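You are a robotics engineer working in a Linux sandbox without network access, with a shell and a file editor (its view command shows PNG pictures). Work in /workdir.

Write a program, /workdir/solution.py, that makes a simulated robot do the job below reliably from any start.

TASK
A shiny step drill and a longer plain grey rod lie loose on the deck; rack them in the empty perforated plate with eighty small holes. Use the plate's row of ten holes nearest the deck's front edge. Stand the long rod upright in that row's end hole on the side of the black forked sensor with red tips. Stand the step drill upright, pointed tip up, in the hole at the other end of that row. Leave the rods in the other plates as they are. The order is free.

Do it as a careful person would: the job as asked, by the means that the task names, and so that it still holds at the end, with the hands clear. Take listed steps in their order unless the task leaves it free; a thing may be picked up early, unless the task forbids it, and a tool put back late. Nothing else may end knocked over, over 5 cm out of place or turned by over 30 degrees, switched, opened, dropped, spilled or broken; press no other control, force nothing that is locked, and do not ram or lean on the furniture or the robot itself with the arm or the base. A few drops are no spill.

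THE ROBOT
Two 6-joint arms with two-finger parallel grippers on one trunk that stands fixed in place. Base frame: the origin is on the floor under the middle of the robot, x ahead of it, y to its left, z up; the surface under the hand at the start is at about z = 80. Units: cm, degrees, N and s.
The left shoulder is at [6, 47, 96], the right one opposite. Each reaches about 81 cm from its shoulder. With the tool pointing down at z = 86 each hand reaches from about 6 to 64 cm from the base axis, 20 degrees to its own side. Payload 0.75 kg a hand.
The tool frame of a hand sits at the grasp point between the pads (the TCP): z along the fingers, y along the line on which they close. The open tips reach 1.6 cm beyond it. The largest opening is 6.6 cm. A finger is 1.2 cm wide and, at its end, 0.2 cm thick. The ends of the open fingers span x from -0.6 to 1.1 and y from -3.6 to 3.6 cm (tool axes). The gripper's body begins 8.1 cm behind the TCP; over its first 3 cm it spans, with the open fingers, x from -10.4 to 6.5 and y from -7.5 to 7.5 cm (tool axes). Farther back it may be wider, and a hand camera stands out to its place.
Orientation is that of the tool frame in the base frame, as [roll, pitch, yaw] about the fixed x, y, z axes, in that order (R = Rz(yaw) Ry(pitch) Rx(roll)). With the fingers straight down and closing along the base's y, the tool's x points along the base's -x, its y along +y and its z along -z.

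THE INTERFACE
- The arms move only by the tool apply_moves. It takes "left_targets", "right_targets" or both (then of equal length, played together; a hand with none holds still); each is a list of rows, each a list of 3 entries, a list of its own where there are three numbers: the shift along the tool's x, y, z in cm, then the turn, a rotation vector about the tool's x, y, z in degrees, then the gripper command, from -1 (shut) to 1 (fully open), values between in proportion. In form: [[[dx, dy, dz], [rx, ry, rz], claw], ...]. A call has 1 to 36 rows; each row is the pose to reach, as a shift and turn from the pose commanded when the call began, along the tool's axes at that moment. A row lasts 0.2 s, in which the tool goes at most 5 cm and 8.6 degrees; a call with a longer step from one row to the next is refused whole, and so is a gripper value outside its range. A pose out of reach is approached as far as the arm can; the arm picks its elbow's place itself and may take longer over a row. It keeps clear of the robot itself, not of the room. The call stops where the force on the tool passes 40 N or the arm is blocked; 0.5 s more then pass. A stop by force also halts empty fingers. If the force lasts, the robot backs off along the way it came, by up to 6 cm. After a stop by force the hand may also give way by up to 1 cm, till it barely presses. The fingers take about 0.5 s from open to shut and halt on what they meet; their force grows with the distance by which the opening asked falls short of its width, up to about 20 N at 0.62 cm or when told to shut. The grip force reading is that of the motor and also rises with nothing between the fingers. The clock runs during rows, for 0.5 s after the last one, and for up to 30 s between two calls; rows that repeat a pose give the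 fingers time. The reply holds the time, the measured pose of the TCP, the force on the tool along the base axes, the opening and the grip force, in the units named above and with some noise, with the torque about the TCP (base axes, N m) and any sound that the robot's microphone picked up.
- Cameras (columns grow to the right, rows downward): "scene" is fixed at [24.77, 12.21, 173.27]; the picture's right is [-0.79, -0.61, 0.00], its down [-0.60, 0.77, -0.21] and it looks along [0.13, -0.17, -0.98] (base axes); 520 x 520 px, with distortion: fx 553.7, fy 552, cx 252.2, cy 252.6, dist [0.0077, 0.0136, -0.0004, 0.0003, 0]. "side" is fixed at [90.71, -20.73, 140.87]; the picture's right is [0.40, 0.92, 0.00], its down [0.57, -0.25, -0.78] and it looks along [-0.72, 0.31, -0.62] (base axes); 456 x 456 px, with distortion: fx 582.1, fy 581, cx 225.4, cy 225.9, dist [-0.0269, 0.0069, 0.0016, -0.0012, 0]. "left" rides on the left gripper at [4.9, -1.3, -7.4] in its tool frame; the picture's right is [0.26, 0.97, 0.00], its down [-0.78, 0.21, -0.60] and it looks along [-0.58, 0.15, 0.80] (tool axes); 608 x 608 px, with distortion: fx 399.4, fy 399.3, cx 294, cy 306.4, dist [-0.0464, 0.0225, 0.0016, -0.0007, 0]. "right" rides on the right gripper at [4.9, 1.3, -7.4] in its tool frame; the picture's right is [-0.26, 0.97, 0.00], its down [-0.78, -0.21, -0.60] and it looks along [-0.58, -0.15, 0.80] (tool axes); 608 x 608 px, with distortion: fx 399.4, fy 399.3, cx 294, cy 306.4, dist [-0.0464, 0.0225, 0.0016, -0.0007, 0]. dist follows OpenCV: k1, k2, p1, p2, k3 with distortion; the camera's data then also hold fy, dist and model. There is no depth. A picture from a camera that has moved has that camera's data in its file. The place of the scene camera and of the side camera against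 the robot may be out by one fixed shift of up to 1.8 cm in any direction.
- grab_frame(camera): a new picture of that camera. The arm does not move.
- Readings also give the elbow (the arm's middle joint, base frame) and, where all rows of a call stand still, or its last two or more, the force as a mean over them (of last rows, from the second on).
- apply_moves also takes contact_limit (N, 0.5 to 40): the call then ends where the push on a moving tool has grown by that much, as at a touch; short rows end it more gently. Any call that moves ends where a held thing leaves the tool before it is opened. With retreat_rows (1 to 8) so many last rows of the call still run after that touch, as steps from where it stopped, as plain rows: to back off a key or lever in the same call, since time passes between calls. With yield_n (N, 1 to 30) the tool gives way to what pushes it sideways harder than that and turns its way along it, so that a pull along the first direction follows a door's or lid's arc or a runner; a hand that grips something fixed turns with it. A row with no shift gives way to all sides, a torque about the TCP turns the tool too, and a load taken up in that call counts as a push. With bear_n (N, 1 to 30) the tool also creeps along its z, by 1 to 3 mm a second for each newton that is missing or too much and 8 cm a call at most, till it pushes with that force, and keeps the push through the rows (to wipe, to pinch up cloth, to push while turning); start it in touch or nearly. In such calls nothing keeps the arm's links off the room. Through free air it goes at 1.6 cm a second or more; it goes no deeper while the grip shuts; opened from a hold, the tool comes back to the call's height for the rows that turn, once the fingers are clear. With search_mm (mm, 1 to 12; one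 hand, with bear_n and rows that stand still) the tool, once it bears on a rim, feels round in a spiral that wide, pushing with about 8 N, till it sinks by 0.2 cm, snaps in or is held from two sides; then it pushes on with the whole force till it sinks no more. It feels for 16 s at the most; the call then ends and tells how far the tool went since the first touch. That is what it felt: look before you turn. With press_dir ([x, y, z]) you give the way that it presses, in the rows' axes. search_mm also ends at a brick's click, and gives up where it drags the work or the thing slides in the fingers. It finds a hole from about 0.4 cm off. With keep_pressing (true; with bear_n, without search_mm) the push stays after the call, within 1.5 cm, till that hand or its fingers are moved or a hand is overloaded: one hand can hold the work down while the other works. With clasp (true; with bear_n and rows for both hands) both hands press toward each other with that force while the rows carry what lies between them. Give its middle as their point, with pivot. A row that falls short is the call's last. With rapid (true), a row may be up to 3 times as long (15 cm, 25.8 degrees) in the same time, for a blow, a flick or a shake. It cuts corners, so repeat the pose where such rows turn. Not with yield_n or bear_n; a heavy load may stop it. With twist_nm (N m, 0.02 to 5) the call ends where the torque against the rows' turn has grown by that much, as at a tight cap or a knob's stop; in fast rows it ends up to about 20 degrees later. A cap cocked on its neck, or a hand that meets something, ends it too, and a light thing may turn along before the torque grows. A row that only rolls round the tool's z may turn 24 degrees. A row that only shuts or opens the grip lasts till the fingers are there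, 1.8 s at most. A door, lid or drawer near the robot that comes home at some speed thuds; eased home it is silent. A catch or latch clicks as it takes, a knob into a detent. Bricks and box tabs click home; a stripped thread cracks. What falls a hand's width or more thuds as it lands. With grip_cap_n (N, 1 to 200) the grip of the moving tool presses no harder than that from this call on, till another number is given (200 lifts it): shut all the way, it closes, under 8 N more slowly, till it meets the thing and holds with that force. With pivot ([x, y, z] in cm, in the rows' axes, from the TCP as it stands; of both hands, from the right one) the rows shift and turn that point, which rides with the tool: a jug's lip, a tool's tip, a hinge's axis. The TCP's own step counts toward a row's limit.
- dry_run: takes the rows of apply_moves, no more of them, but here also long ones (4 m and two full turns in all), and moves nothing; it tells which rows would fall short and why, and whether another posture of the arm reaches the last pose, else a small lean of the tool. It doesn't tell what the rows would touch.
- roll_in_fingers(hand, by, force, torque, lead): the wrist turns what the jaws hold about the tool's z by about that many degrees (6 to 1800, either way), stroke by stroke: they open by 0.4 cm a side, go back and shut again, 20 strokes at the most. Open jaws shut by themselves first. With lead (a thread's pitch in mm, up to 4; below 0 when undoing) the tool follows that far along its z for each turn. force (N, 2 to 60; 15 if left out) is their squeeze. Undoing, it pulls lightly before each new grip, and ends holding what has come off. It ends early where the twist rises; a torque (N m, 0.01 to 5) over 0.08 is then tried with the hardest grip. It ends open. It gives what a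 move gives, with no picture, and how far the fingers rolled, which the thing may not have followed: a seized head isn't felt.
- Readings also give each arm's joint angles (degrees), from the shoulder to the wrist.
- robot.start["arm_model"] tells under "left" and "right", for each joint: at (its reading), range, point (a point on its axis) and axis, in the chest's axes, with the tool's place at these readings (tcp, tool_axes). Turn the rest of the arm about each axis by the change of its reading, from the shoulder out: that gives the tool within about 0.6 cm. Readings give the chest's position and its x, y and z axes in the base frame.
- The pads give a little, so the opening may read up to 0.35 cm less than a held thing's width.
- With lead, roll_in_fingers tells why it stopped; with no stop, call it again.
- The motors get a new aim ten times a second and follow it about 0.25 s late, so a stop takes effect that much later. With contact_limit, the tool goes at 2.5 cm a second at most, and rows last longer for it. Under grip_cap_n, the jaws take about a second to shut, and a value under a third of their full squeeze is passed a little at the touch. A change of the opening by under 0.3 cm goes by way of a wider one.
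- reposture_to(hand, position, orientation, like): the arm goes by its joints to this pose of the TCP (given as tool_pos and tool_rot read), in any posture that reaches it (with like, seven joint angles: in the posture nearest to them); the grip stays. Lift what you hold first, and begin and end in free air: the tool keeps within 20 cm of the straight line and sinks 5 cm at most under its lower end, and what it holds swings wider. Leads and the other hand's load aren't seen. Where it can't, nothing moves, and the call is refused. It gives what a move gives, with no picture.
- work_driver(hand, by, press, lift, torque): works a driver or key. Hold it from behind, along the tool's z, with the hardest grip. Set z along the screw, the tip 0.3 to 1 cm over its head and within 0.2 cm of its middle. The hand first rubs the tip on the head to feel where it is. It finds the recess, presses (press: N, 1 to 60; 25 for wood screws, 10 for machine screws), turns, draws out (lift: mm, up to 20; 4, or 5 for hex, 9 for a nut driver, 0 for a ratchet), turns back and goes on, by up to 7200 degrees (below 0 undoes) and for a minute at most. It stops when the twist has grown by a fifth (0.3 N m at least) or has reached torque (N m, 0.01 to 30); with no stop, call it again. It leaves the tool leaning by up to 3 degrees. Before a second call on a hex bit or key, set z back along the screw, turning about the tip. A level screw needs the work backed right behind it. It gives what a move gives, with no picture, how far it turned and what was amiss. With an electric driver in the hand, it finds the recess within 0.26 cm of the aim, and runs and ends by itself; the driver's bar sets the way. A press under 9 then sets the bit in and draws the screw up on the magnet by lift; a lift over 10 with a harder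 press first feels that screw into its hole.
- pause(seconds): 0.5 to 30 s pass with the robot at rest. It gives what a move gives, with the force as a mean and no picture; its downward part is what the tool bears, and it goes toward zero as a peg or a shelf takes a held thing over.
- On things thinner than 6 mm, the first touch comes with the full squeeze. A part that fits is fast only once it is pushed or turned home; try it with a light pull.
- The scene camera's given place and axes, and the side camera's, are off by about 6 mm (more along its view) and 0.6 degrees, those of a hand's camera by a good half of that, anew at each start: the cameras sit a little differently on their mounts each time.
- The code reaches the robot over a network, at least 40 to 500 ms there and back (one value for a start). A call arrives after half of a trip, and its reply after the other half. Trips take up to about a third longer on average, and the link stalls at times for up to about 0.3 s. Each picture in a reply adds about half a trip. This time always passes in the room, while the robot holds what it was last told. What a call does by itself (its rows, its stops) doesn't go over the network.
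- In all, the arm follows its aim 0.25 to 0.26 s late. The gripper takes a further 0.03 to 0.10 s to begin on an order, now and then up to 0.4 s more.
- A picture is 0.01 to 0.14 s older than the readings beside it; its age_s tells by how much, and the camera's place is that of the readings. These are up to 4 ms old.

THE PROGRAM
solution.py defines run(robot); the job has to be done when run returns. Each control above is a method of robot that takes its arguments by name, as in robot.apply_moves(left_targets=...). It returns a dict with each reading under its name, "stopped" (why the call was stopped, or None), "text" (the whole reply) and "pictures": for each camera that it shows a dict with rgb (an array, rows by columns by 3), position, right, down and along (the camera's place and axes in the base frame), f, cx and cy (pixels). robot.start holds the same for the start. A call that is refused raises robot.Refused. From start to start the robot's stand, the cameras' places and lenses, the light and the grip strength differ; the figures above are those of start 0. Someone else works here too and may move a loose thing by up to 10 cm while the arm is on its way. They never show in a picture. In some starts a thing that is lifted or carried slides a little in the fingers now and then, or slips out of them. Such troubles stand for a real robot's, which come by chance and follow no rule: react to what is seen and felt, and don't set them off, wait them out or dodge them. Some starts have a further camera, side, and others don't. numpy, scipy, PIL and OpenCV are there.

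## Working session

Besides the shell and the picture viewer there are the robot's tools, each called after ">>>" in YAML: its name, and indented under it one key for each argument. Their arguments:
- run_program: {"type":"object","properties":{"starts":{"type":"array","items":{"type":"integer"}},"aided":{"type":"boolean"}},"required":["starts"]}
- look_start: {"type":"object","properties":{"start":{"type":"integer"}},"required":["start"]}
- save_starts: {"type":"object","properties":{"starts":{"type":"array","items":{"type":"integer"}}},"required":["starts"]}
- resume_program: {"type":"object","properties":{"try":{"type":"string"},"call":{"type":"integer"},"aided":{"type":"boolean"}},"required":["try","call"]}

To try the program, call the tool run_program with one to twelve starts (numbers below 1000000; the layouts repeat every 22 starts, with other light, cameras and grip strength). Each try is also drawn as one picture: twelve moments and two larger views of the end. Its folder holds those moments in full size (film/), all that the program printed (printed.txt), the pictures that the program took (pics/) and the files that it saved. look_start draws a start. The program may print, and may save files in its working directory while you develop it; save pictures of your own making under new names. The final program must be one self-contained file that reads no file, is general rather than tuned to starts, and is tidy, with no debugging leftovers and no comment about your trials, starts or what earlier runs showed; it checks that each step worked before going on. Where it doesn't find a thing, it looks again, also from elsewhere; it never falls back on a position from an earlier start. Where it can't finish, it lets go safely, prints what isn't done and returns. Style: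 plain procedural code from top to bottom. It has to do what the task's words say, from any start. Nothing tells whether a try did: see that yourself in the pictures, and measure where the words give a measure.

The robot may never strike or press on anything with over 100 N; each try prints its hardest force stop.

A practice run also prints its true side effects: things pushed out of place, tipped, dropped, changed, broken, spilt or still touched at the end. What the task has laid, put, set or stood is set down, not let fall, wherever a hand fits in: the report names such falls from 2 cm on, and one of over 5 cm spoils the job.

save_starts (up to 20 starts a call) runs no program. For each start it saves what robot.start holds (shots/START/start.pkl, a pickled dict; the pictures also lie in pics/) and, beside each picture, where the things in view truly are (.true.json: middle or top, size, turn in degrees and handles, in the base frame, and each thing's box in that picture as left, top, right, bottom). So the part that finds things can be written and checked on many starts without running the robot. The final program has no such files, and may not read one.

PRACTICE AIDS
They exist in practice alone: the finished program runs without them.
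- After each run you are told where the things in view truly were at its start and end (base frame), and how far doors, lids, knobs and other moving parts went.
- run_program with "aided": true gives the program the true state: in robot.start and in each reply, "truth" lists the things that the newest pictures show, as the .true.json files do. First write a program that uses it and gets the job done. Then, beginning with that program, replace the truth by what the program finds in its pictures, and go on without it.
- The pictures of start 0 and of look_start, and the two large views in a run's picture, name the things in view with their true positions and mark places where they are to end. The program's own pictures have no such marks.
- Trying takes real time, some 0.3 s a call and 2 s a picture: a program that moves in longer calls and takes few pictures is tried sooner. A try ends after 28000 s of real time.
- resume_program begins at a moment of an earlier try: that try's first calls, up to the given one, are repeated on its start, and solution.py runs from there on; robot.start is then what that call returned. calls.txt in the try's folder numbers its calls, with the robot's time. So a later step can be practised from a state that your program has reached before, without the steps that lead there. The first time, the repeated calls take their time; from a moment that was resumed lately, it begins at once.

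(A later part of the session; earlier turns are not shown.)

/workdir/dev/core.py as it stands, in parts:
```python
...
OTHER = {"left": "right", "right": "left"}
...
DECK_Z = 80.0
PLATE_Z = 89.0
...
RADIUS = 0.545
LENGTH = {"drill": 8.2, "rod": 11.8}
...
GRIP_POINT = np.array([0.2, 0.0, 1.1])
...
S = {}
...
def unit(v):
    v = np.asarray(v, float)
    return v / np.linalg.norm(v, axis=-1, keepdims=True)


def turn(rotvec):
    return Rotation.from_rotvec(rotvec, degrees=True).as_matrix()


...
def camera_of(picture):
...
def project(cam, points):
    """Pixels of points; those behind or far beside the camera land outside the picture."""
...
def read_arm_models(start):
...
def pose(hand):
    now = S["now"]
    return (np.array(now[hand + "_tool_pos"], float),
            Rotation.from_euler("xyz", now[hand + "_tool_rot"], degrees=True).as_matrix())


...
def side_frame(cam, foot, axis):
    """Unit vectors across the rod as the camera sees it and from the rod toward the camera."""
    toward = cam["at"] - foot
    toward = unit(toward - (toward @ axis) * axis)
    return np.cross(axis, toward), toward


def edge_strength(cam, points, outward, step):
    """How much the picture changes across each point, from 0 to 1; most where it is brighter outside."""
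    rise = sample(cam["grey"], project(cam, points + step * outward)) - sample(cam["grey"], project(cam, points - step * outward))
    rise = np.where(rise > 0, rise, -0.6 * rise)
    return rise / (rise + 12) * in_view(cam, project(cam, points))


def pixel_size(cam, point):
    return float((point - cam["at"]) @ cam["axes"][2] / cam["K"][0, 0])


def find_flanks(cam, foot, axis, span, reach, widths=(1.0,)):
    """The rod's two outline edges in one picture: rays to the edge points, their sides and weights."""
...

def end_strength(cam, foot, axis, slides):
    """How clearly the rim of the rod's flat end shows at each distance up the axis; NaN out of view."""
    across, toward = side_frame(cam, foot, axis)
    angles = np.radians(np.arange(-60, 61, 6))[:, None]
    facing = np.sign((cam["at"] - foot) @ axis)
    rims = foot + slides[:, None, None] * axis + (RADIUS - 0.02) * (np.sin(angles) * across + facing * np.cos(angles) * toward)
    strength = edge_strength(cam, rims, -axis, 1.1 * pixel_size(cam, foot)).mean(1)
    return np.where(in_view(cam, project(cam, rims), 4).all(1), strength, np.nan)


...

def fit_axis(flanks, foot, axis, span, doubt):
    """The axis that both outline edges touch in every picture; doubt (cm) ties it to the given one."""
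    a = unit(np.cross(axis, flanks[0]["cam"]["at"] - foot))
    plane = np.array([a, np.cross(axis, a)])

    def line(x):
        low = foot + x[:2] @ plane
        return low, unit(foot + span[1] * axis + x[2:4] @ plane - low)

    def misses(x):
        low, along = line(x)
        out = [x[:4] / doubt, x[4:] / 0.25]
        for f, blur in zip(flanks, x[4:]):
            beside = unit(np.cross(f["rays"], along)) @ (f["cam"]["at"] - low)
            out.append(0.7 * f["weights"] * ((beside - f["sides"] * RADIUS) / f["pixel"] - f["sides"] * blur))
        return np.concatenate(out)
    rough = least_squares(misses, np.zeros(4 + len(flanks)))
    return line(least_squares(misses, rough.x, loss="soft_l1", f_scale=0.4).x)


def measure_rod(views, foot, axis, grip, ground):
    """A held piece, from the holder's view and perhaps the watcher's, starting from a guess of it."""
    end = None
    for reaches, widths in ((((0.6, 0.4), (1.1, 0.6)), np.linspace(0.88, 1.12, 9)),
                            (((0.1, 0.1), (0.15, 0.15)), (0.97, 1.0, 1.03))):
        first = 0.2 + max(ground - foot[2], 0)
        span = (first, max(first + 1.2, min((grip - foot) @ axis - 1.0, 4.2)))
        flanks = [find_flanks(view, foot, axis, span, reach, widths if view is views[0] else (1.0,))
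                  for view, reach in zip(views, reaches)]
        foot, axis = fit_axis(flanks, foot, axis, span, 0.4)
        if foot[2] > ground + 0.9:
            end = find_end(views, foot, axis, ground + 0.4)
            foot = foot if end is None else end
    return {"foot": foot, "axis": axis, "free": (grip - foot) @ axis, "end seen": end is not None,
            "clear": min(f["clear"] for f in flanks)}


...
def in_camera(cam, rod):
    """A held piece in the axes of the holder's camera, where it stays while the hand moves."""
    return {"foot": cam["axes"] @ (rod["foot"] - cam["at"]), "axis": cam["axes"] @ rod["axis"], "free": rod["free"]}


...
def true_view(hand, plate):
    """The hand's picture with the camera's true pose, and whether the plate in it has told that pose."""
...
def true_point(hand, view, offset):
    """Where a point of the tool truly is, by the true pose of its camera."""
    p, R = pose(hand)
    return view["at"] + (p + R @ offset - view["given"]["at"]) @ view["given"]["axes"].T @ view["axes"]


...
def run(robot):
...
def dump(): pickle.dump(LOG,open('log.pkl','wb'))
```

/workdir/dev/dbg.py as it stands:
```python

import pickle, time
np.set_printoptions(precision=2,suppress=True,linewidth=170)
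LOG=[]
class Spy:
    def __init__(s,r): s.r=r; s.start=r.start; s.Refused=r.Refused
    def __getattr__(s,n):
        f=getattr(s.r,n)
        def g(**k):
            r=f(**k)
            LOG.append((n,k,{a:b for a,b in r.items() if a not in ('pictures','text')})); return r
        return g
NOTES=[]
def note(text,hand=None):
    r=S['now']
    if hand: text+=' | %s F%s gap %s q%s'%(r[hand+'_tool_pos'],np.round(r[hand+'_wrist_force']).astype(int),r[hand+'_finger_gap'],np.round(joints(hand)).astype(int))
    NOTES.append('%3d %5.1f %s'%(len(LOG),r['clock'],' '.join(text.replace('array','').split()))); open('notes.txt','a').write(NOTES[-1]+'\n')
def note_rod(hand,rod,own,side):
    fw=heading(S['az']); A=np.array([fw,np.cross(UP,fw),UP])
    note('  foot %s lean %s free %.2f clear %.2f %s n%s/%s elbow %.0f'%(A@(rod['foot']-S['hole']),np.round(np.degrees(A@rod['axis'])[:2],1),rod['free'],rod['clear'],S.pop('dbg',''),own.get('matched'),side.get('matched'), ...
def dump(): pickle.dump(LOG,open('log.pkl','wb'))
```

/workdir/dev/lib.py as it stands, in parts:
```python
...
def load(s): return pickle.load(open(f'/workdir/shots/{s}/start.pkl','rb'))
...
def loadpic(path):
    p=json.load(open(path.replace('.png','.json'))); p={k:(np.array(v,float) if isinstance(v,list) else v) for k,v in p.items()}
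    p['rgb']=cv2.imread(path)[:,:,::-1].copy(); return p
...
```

View /tmp/m.png

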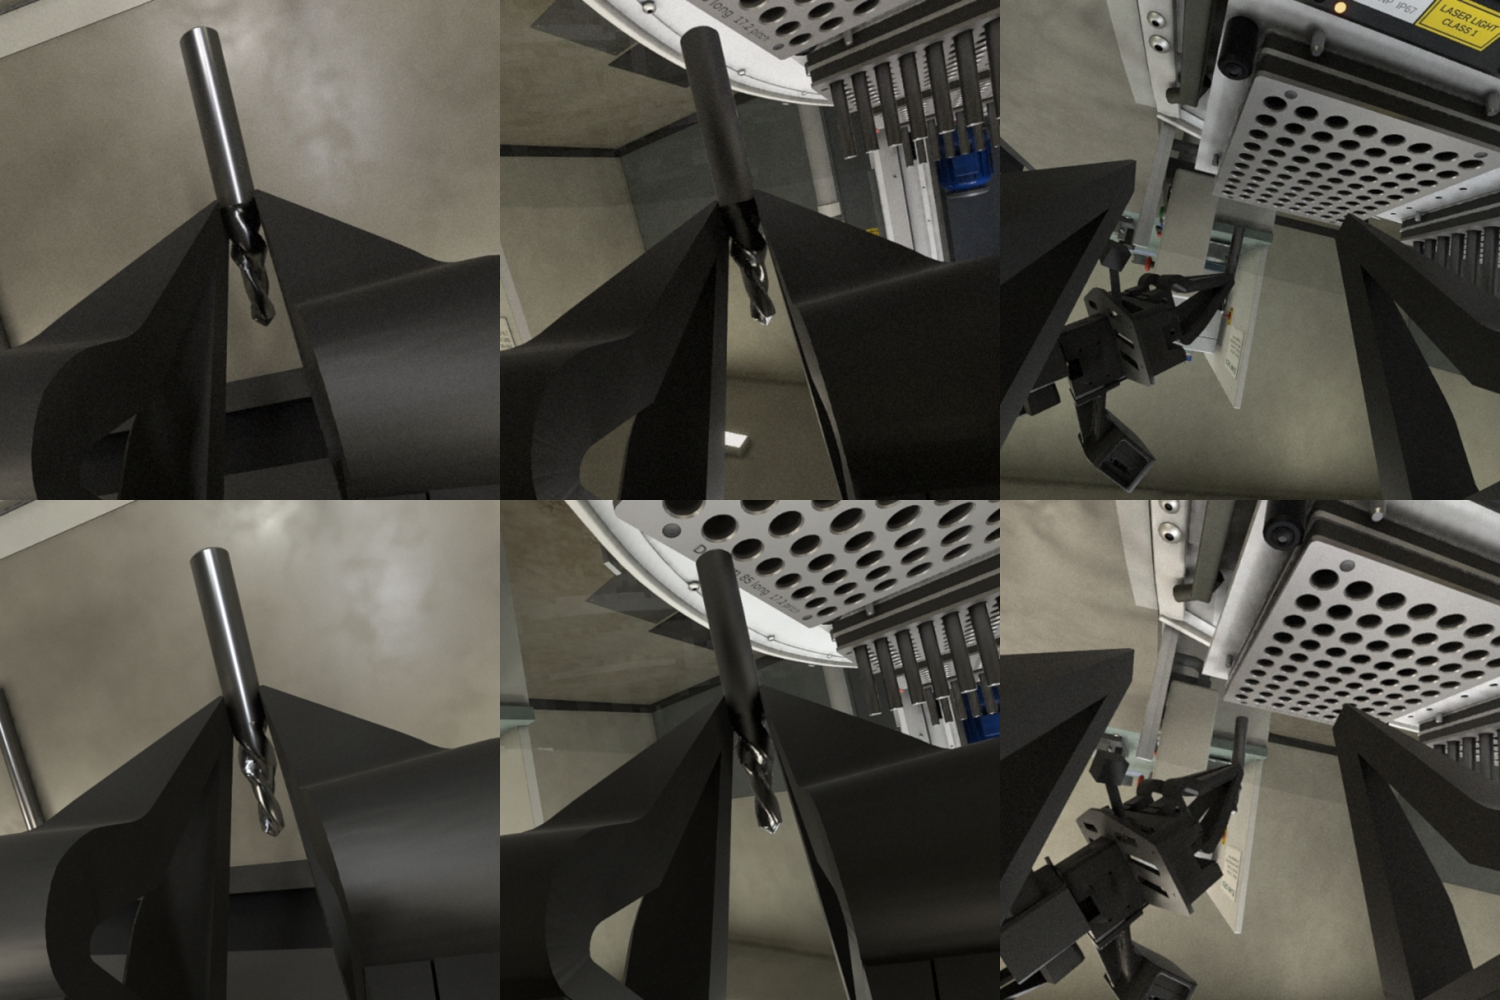

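```bash
cd /workdir && cat > dev/cases.py <<'EOF'
import sys,re,glob,pickle,os; sys.path.insert(0,'/workdir/dev')
from lib import load,loadpic
import core; from core import *
def cases(run,maxn=40):
    """pairs seen while racking: own, side (true poses), hold at measure_hold"""
    cache='/tmp/cases_%s.pkl'%os.path.basename(run)
    if os.path.exists(cache): return pickle.load(open(cache,'rb'))
    log=pickle.load(open(run+'/log.pkl','rb')); pics=sorted((f for f in glob.glob(run+'/pics/*.png') if not os.path.basename(f).startswith('000')),key=lambda f:int(os.path.basename(f).split('_')[0]))
    idx=[i for i,l in enumerate(log) if l[0]=='grab_frame']; P=dict(zip(idx,pics))
    read_arm_models(load(0)); out=[]; n=0
    for line in open(run+'/notes.txt'):
        w=line.split(); i=int(w[0])
        if w[2]=='plate':
            v=[float(x) for x in re.findall(r'-?\d+\.?\d*',line.split('plate')[1])]; plate={'corner':np.array(v[:3]),'axes':turn([0,0,v[3]]).T}
        if w[2] in('drill','rod'): kind=w[2]
        if w[2]=='hold':
            hand=log[i-1][1]['camera']; S['now']=log[i-1][2]; cam=camera_of(loadpic(P[i-1])); p,R=pose(hand)
            v=[float(x) for x in re.findall(r'-?\d+\.?\d*',line.split('hold')[1])]
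            hold=in_camera(cam,{'foot':p+R@v[:3],'axis':unit(R@v[3:6]),'free':v[6]}); S['left']['error']=S['right']['error']=None; n=0
            out.append(dict(name='%s %s'%(run[-10:],os.path.basename(P[i-1])),kind=kind,views=[cam],hold=hold,grip=p+R@GRIP_POINT,plate=plate,hand=hand))
        if w[2]=='foot' and n<maxn and i-1 in P and i-2 in P:
            n+=1; S['now']=log[i-1][2]; V=[]
            for j,h in((i-2,hand),(i-1,OTHER[hand])):
                core.look=lambda name: camera_of(loadpic(P[j])); V.append(true_view(h,plate))
            if S['left']['error'] is None or S['right']['error'] is None: continue
            out.append(dict(name='%s %s'%(run[-10:],os.path.basename(P[i-2])),kind=kind,views=V,hold=hold,grip=true_point(hand,V[0],GRIP_POINT),plate=plate,hand=hand))
    pickle.dump(out,open(cache,'wb')); return out
EOF
cat > dev/t21.py <<'EOF'
from cases import *
C=[c for r in sys.argv[1:] for c in cases(r,12)]
tiles=[]
for c in C:
    own=c['views'][0]; h=c['hold']; foot=own['at']+h['foot']@own['axes']; axis=h['axis']@own['axes']
    r=measure_rod(c['views'],foot,axis,c['grip'],PLATE_Z if len(c['views'])>1 else DECK_Z)
    axis=r['axis']; foot=r['foot']+((foot-r['foot'])@axis)*axis
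    row=[]
    for v in (c['views']*2)[:2]:
        ac,_=side_frame(v,foot,axis); t=np.arange(14,-2,-0.04); u=np.arange(-1.0,1.0,0.04)
        px=project(v,foot+t[:,None,None]*axis+u[None,:,None]*ac).astype(np.float32)
        im=cv2.remap(v['rgb'],px[...,0],px[...,1],cv2.INTER_LINEAR)[:,:,::-1].copy()
        for s in (0,LENGTH[c['kind']]): y=int((14-s)/0.04); im[y,:6]=im[y,-6:]=(0,0,255)
        row.append(im)
    tiles.append(np.hstack(row+[np.full((len(t),4,3),255,np.uint8)]))
    print(len(tiles),c['name'],c['kind'],'%.2f %.2f z %.1f'%(h['free'],r['free'],foot[2]))
n=15
while len(tiles)%n: tiles.append(tiles[0]*0)
cv2.imwrite('/tmp/m.png',np.vstack([np.hstack(tiles[k:k+n]) for k in range(0,len(tiles),n)]))
EOF
cd dev && time python3 t21.py ../runs/012_start0 ../runs/012_start2 | awk '{printf "%s | ", $0} NR%3==0{print ""}'
```

```text
Traceback (most recent call last):
  File "/workdir/dev/t21.py", line 2, in <module>
    C=[c for r in sys.argv[1:] for c in cases(r,12)]
                                        ~~~~~^^^^^^
  File "/workdir/dev/cases.py", line 17, in cases
    hand=log[i-1][1]['camera']; S['now']=log[i-1][2]; cam=camera_of(loadpic(P[i-1])); p,R=pose(hand)
                                                                                          ~~~~^^^^^^
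  File "/workdir/dev/core.py", line 233, in pose
    return (np.array(now[hand + "_tool_pos"], float),
                     ~~~^^^^^^^^^^^^^^^^^^^^
KeyError: 'right_tool_pos'

real	0m0.739s
user	0m0.599s
sys	0m0.130s
```

View /tmp/m.png

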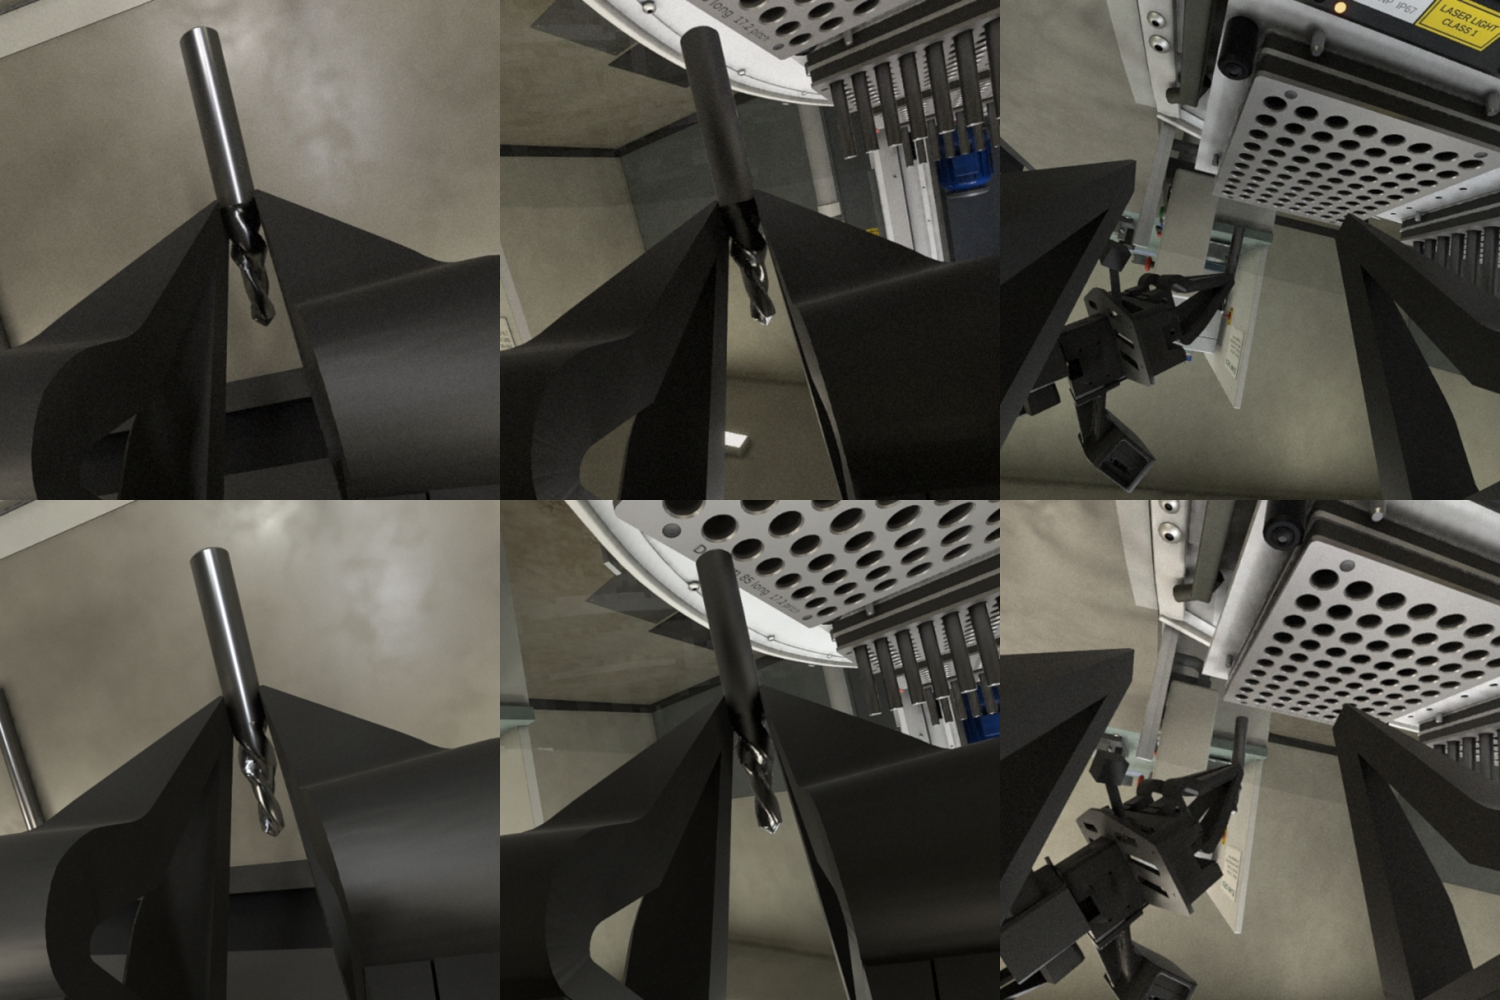

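```bash
cd /workdir/dev && sed -i "s/S\['now'\]=log\[i-1\]\[2\]/S['now']=[l[2] for l in log[:i] if l[0]!='grab_frame'][-1]/g" cases.py && time python3 t21.py ../runs/012_start0 ../runs/012_start2 | awk '{printf "%s | ", $0} NR%3==0{print ""}'
```

```text
1 012_start0 017_right.png drill 4.82 4.86 z 89.4 | 2 012_start0 026_right.png drill 4.82 4.78 z 91.4 | 3 012_start0 030_right.png drill 4.82 4.83 z 90.5 | 
4 012_start0 033_right.png drill 4.82 4.80 z 90.4 | 5 012_start0 037_right.png drill 4.82 4.83 z 90.0 | 6 012_start0 040_right.png drill 4.82 4.83 z 88.8 | 
7 012_start0 043_right.png drill 4.82 4.81 z 88.3 | 8 012_start0 085_left.png rod 5.56 5.58 z 89.7 | 9 012_start0 094_left.png rod 5.56 6.62 z 93.7 | 
10 012_start0 098_left.png rod 5.56 6.72 z 91.5 | 11 012_start0 101_left.png rod 5.56 6.08 z 91.0 | 12 012_start0 105_left.png rod 5.56 6.14 z 91.2 | 
13 012_start0 108_left.png rod 5.56 5.49 z 91.5 | 14 012_start0 111_left.png rod 5.56 5.62 z 90.4 | 15 012_start2 017_right.png drill 4.33 4.31 z 91.1 | 
16 012_start2 026_right.png drill 4.33 4.33 z 90.8 | 17 012_start2 030_right.png drill 4.33 4.54 z 91.4 | 18 012_start2 033_right.png drill 4.33 4.34 z 89.7 | 
19 012_start2 037_right.png drill 4.33 4.53 z 90.3 | 20 012_start2 040_right.png drill 4.33 4.32 z 89.8 | 21 012_start2 044_right.png drill 4.33 4.49 z 90.1 | 
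22 012_start2 047_right.png drill 4.33 4.35 z 89.3 | 23 012_start2 050_right.png drill 4.33 4.33 z 88.8 | 24 012_start2 094_left.png rod 5.76 5.76 z 89.1 | 
25 012_start2 103_left.png rod 5.76 6.68 z 93.9 | 26 012_start2 107_left.png rod 5.76 5.85 z 92.4 | 27 012_start2 110_left.png rod 5.76 6.26 z 90.7 | 
28 012_start2 114_left.png rod 5.76 6.33 z 90.8 | 29 012_start2 117_left.png rod 5.76 6.16 z 90.7 | 30 012_start2 120_left.png rod 5.76 6.59 z 91.1 | 
31 012_start2 124_left.png rod 5.76 6.17 z 90.7 | 32 012_start2 127_left.png rod 5.76 5.73 z 89.5 | 33 012_start2 130_left.png rod 5.76 5.71 z 89.2 | 
real	0m7.263s
user	0m6.682s
sys	0m0.726s
```

View /tmp/m.png

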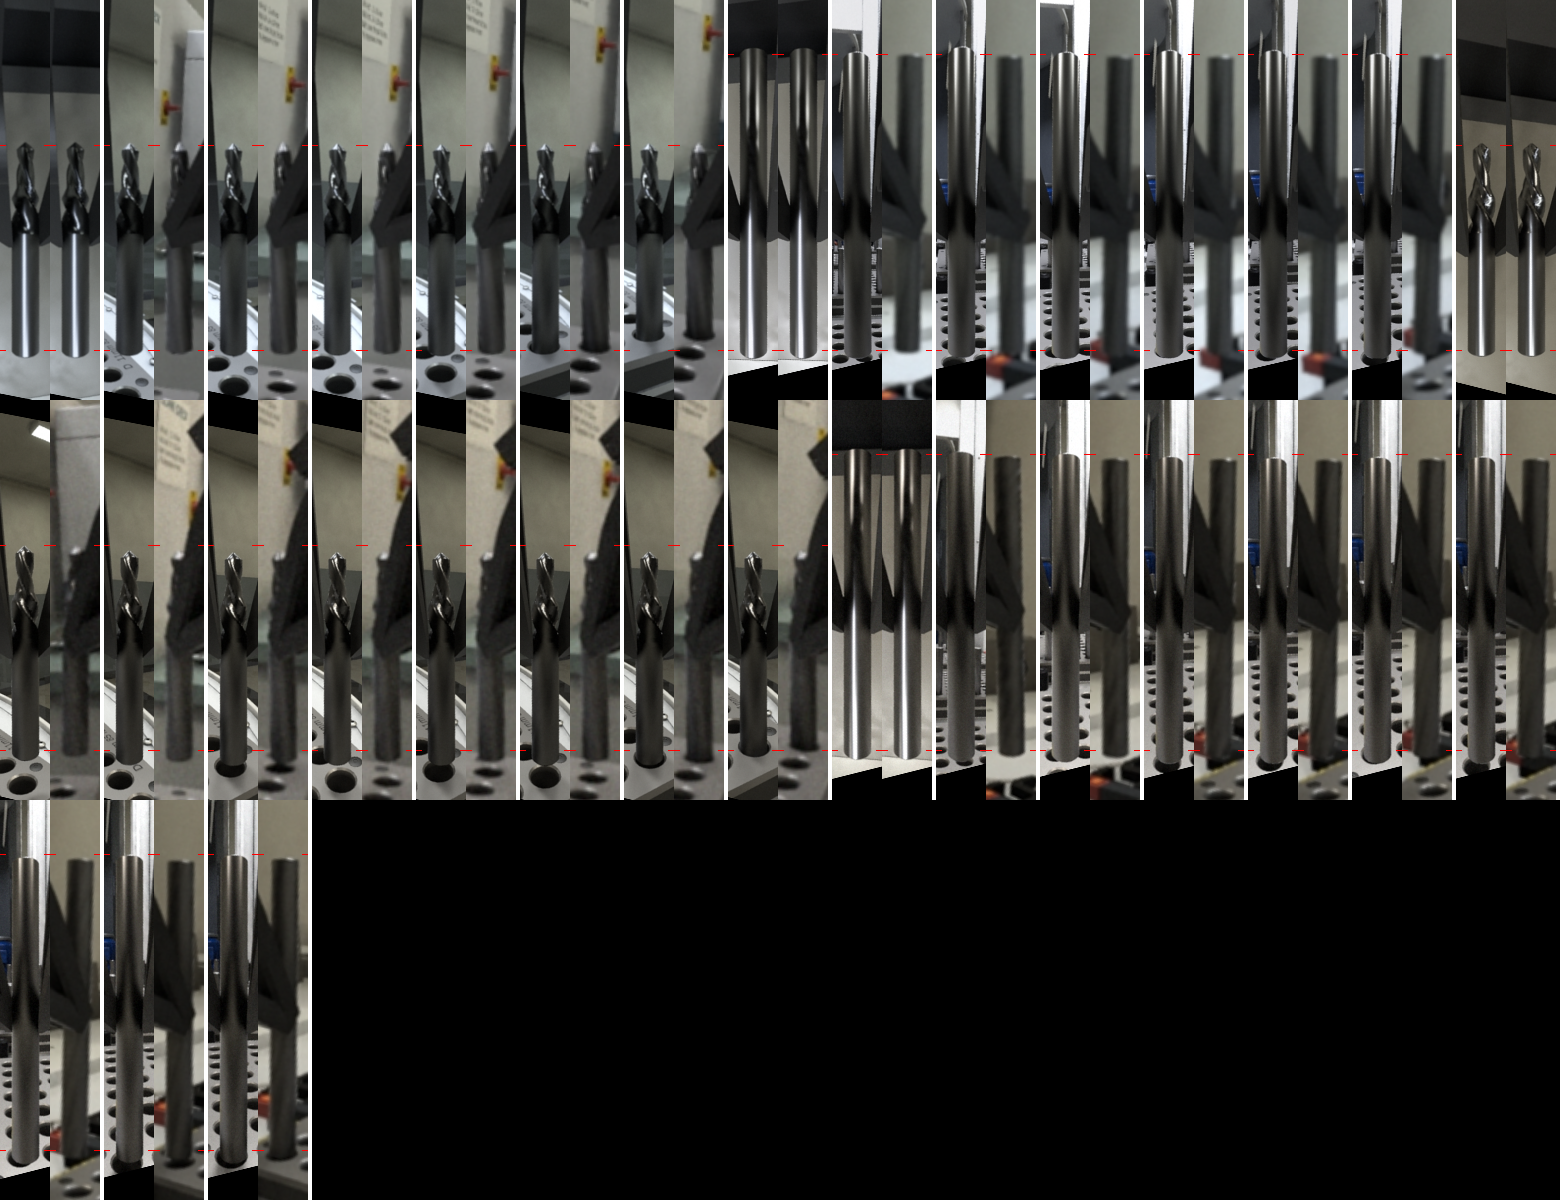

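```bash
cd /workdir && python3 - <<'EOF'
import re
s=open('src/f_rod.py').read()
a=s.index('def end_strength'); b=s.index('def fit_axis')
s=s[:a]+'''SLIDES = np.arange(-2.0, 2.0, 0.02)


def flat_end(cam, end, inward, ground):
    """For each slide inward: how clearly the rim of a flat end shows there, less any edge on the shaft behind it."""
    across, toward = side_frame(cam, end, inward)
    angles = np.radians(np.arange(-54, 55, 6))[:, None]
    facing = np.sign((cam["at"] - end) @ inward)
    middles = end + (SLIDES[0] + 0.02 * np.arange(len(SLIDES) + 80))[:, None] * inward
    rims = middles[:, None] + (RADIUS - 0.02) * (np.sin(angles) * across + facing * np.cos(angles) * toward)
    strength = edge_strength(cam, rims, -inward, 1.1 * pixel_size(cam, end)).mean(1) * (middles[:, 2] > ground)
    behind = np.lib.stride_tricks.sliding_window_view(strength[20:], 61).max(1)
    return strength[:len(SLIDES)] - 0.7 * behind


def pointed_end(cam, tip, outward):
    """For each slide outward: how much busier the picture is on the flutes behind the tip than beyond it."""
    across = side_frame(cam, tip, outward)[0]
    middles = tip + (SLIDES[0] + 0.02 * np.arange(-25, len(SLIDES) + 25))[:, None] * outward
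    points = middles[:, None] + np.linspace(-0.4, 0.4, 17)[:, None] * across
    step = 1.1 * pixel_size(cam, tip)
    busy = np.maximum(edge_strength(cam, points, across, step), edge_strength(cam, points, outward, step)).mean(1)
    means = np.convolve(busy, np.ones(25) / 25, "valid")
    return 2.5 * (means[:len(SLIDES)] - means[25:25 + len(SLIDES)])


def find_ends(kind, views, foot, axis, ground):
    """The foot slid along the axis to where the views show the piece's two ends, and how clearly they do."""
    top = foot + LENGTH[kind] * axis
    cues = [flat_end(view, foot, axis, ground + 0.4) for view in views]
    if kind == "rod":
        cues += [flat_end(view, top, -axis, ground)[::-1] for view in views]
    else:
        cues.append(pointed_end(views[0], top, axis))
    S["cues"] = cues  #DBG
    eased = [np.maximum.reduce([np.roll(cue, k) - 0.01 * abs(k) for k in range(-10, 11)]) for cue in cues]
    score = np.sum(eased, axis=0)
    best = np.argmax(score - 0.12 * np.abs(SLIDES))
    S["dbg"] = "end %.2f %.2f" % (SLIDES[best], score[best])  #DBG
    return foot + SLIDES[best] * axis, score[best]


'''+s[b:]
a=s.index('def measure_rod')
s=s[:a]+'''def measure_rod(kind, views, foot, axis, grip, ground):
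    """A held piece, from the holder's view and perhaps the watcher's, starting from a guess of it."""
    for reaches, widths in ((((0.6, 0.4), (1.1, 0.6)), np.linspace(0.88, 1.12, 9)),
                            (((0.1, 0.1), (0.15, 0.15)), (0.97, 1.0, 1.03))):
        first = 0.2 + max(ground - foot[2], 0)
        span = (first, max(first + 1.2, min((grip - foot) @ axis - 1.0, 4.2)))
        flanks = [find_flanks(view, foot, axis, span, reach, widths if view is views[0] else (1.0,))
                  for view, reach in zip(views, reaches)]
        foot, axis = fit_axis(flanks, foot, axis, span, 0.4)
        end, ends_clear = find_ends(kind, views, foot, axis, ground)
        foot = end if ends_clear > 0.5 else foot
    return {"foot": foot, "axis": axis, "free": (grip - foot) @ axis, "ends seen": ends_clear > 0.5,
            "clear": min(f["clear"] for f in flanks)}


'''
open('src/f_rod.py','w').write(s)
EOF
sed -i 's/SLIDES = np.arange(-2.0, 2.0, 0.02)/SLIDES = np.linspace(-2.0, 2.0, 201)/' src/f_rod.py
cat src/[a-k]_*.py dev/dbg.py > dev/core.py
cat > dev/t22.py <<'EOF'
from cases import *
C=[c for r in sys.argv[1:] for c in cases(r,12)]
for c in C:
    own=c['views'][0]; h=c['hold']; foot=own['at']+h['foot']@own['axes']; axis=h['axis']@own['axes']
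    o=[]
    for s in (-1.3,1.3,0):
        r=measure_rod(c['kind'],c['views'],foot+s*axis,axis,c['grip'],PLATE_Z if len(c['views'])>1 else DECK_Z); o.append(r['free']-h['free'])
    cu=np.array(S['cues']); sc=cu.sum(0); far=np.abs(SLIDES)>0.5
    print(c['name'][4:],c['kind'],'z %.1f'%(r['foot'][2]-89),np.round(o,2),S['dbg'],'cues',np.round(cu[:,88:113].max(1),2),'at',np.round(SLIDES[85:116][cu[:,85:116].argmax(1)],2),'rival %.2f'%sc[far].max())
EOF
cd dev; python3 t22.py ../runs/012_start0 ../runs/012_start2
```

```text
start0 017_right.png drill z 0.4 [ 0.04 -0.14  0.  ] end 0.00 1.42 cues [0.71 0.79] at [-0.04  0.14] rival 0.23
start0 026_right.png drill z 2.4 [-0.04 -0.04 -0.04] end 0.00 2.46 cues [0.8  0.7  0.97] at [0.   0.   0.02] rival 0.08
start0 030_right.png drill z 1.5 [-0.01 -0.01 -0.01] end 0.02 2.54 cues [0.79 0.73 1.02] at [0.02 0.   0.02] rival 0.21
start0 033_right.png drill z 1.4 [-0.02 -0.04 -0.02] end 0.00 2.54 cues [0.79 0.75 1.02] at [ 0.02  0.   -0.02] rival 0.15
start0 037_right.png drill z 1.0 [0.01 0.01 0.01] end 0.00 2.50 cues [0.71 0.79 1.01] at [ 0.    0.   -0.02] rival 0.06
start0 040_right.png drill z -0.1 [-0.01 -0.03 -0.03] end 0.00 0.76 cues [-0.06 -0.08  0.98] at [0.2  0.28 0.  ] rival 0.35
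start0 043_right.png drill z -0.6 [-0.04 -0.04 -0.03] end 0.00 0.81 cues [-0.05 -0.15  1.02] at [-0.3  -0.3   0.02] rival 0.35
start0 085_left.png rod z 0.7 [0.04 0.02 0.02] end 0.00 1.24 cues [0.74 0.5 ] at [0. 0.] rival 0.31
start0 094_left.png rod z 4.7 [-0.04 -0.02 -0.04] end 0.00 2.60 cues [0.64 0.83 0.55 0.72] at [ 0.    0.08 -0.18 -0.06] rival -0.03
start0 098_left.png rod z 2.4 [-0.05 -0.04 -0.02] end -0.02 2.34 cues [0.58 0.5  0.59 0.73] at [ 0.06  0.   -0.02 -0.08] rival 0.21
start0 101_left.png rod z 1.8 [0.02 0.02 0.02] end 0.00 2.33 cues [0.81 0.29 0.62 0.71] at [ 0.08  0.06 -0.08  0.  ] rival 0.33
start0 105_left.png rod z 2.1 [ 0.02 -0.04 -0.04] end 0.00 2.34 cues [0.78 0.3  0.58 0.75] at [ 0.02  0.02 -0.08 -0.1 ] rival 0.24
start0 108_left.png rod z 2.4 [ 0.01 -0.08 -0.07] end 0.00 2.49 cues [0.69 0.57 0.58 0.75] at [ 0.    0.   -0.12 -0.1 ] rival 0.25
start0 111_left.png rod z 1.3 [0.07 0.07 0.06] end 0.00 2.37 cues [0.53 0.69 0.6  0.67] at [ 0.1   0.   -0.12  0.04] rival 0.05
start2 017_right.png drill z 2.1 [ 0.   -0.02  0.  ] end 0.00 1.53 cues [0.69 0.84] at [ 0.   -0.04] rival 0.29
start2 026_right.png drill z 1.7 [ 0.01 -0.06 -0.  ] end 0.00 2.41 cues [0.8  0.61 1.01] at [-0.02  0.    0.  ] rival 0.11
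start2 030_right.png drill z 2.1 [0.19 0.19 0.19] end 0.00 2.41 cues [0.79 0.63 1.01] at [ 0.   -0.04  0.02] rival 0.10
start2 033_right.png drill z 0.4 [0.17 0.17 0.17] end 0.00 1.83 cues [0.47 0.41 0.96] at [ 0.    0.   -0.02] rival 0.35
start2 037_right.png drill z 1.0 [0.22 0.22 0.22] end 0.00 2.49 cues [0.8  0.71 1.  ] at [ 0.02 -0.02 -0.02] rival 0.05
start2 040_right.png drill z 0.6 [0.18 0.18 0.17] end 0.00 2.11 cues [0.45 0.71 0.97] at [ 0.04  0.   -0.02] rival 0.34
start2 044_right.png drill z 0.8 [0.16 0.17 0.16] end 0.00 2.28 cues [0.66 0.69 0.95] at [ 0.    0.02 -0.04] rival 0.07
start2 047_right.png drill z 0.2 [ 0.19 -0.02  0.02] end 0.00 0.81 cues [0.01 0.07 0.99] at [ 0.24  0.2  -0.2 ] rival 0.35
start2 050_right.png drill z -0.5 [0.21 0.19 0.2 ] end 0.00 0.78 cues [-0.06 -0.13  0.97] at [-0.3  -0.3   0.02] rival 0.37
start2 094_left.png rod z 0.1 [0. 0. 0.] end 0.00 1.19 cues [0.71 0.48] at [0. 0.] rival 0.28
start2 103_left.png rod z 4.8 [0.06 0.04 0.01] end 0.00 2.31 cues [0.51 0.79 0.51 0.52] at [-0.02  0.02  0.   -0.04] rival -0.09
start2 107_left.png rod z 3.3 [0.19 0.15 0.15] end 0.00 2.73 cues [0.73 0.77 0.56 0.75] at [ 0.06  0.02 -0.04 -0.06] rival 0.15
start2 110_left.png rod z 1.5 [0.31 0.21 0.2 ] end 0.00 2.22 cues [0.57 0.44 0.6  0.74] at [ 0.06 -0.3  -0.1  -0.02] rival 0.04
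start2 114_left.png rod z 1.5 [0.29 0.28 0.28] end 0.00 2.09 cues [0.57 0.41 0.51 0.72] at [ 0.12 -0.28 -0.08  0.  ] rival 0.05
start2 117_left.png rod z 1.4 [0.34 0.24 0.23] end 0.00 2.43 cues [0.69 0.66 0.54 0.71] at [ 0.08 -0.14 -0.1   0.  ] rival 0.03
start2 120_left.png rod z 1.9 [0.17 0.13 0.13] end 0.00 2.09 cues [0.56 0.3  0.58 0.75] at [ 0.02  0.   -0.12 -0.06] rival 0.13
start2 124_left.png rod z 1.4 [0.33 0.23 0.25] end -0.02 2.31 cues [0.66 0.61 0.54 0.66] at [ 0.06 -0.16 -0.1   0.  ] rival -0.04
start2 127_left.png rod z 0.4 [0.23 0.11 0.11] end 0.00 1.99 cues [0.45 0.35 0.59 0.75] at [ 0.02  0.   -0.14 -0.16] rival 0.07
start2 130_left.png rod z -0.0 [0.18 0.18 0.17] end 0.00 1.06 cues [-0.1  -0.09  0.53  0.77] at [-0.3   0.22 -0.04  0.  ] rival 0.07
```

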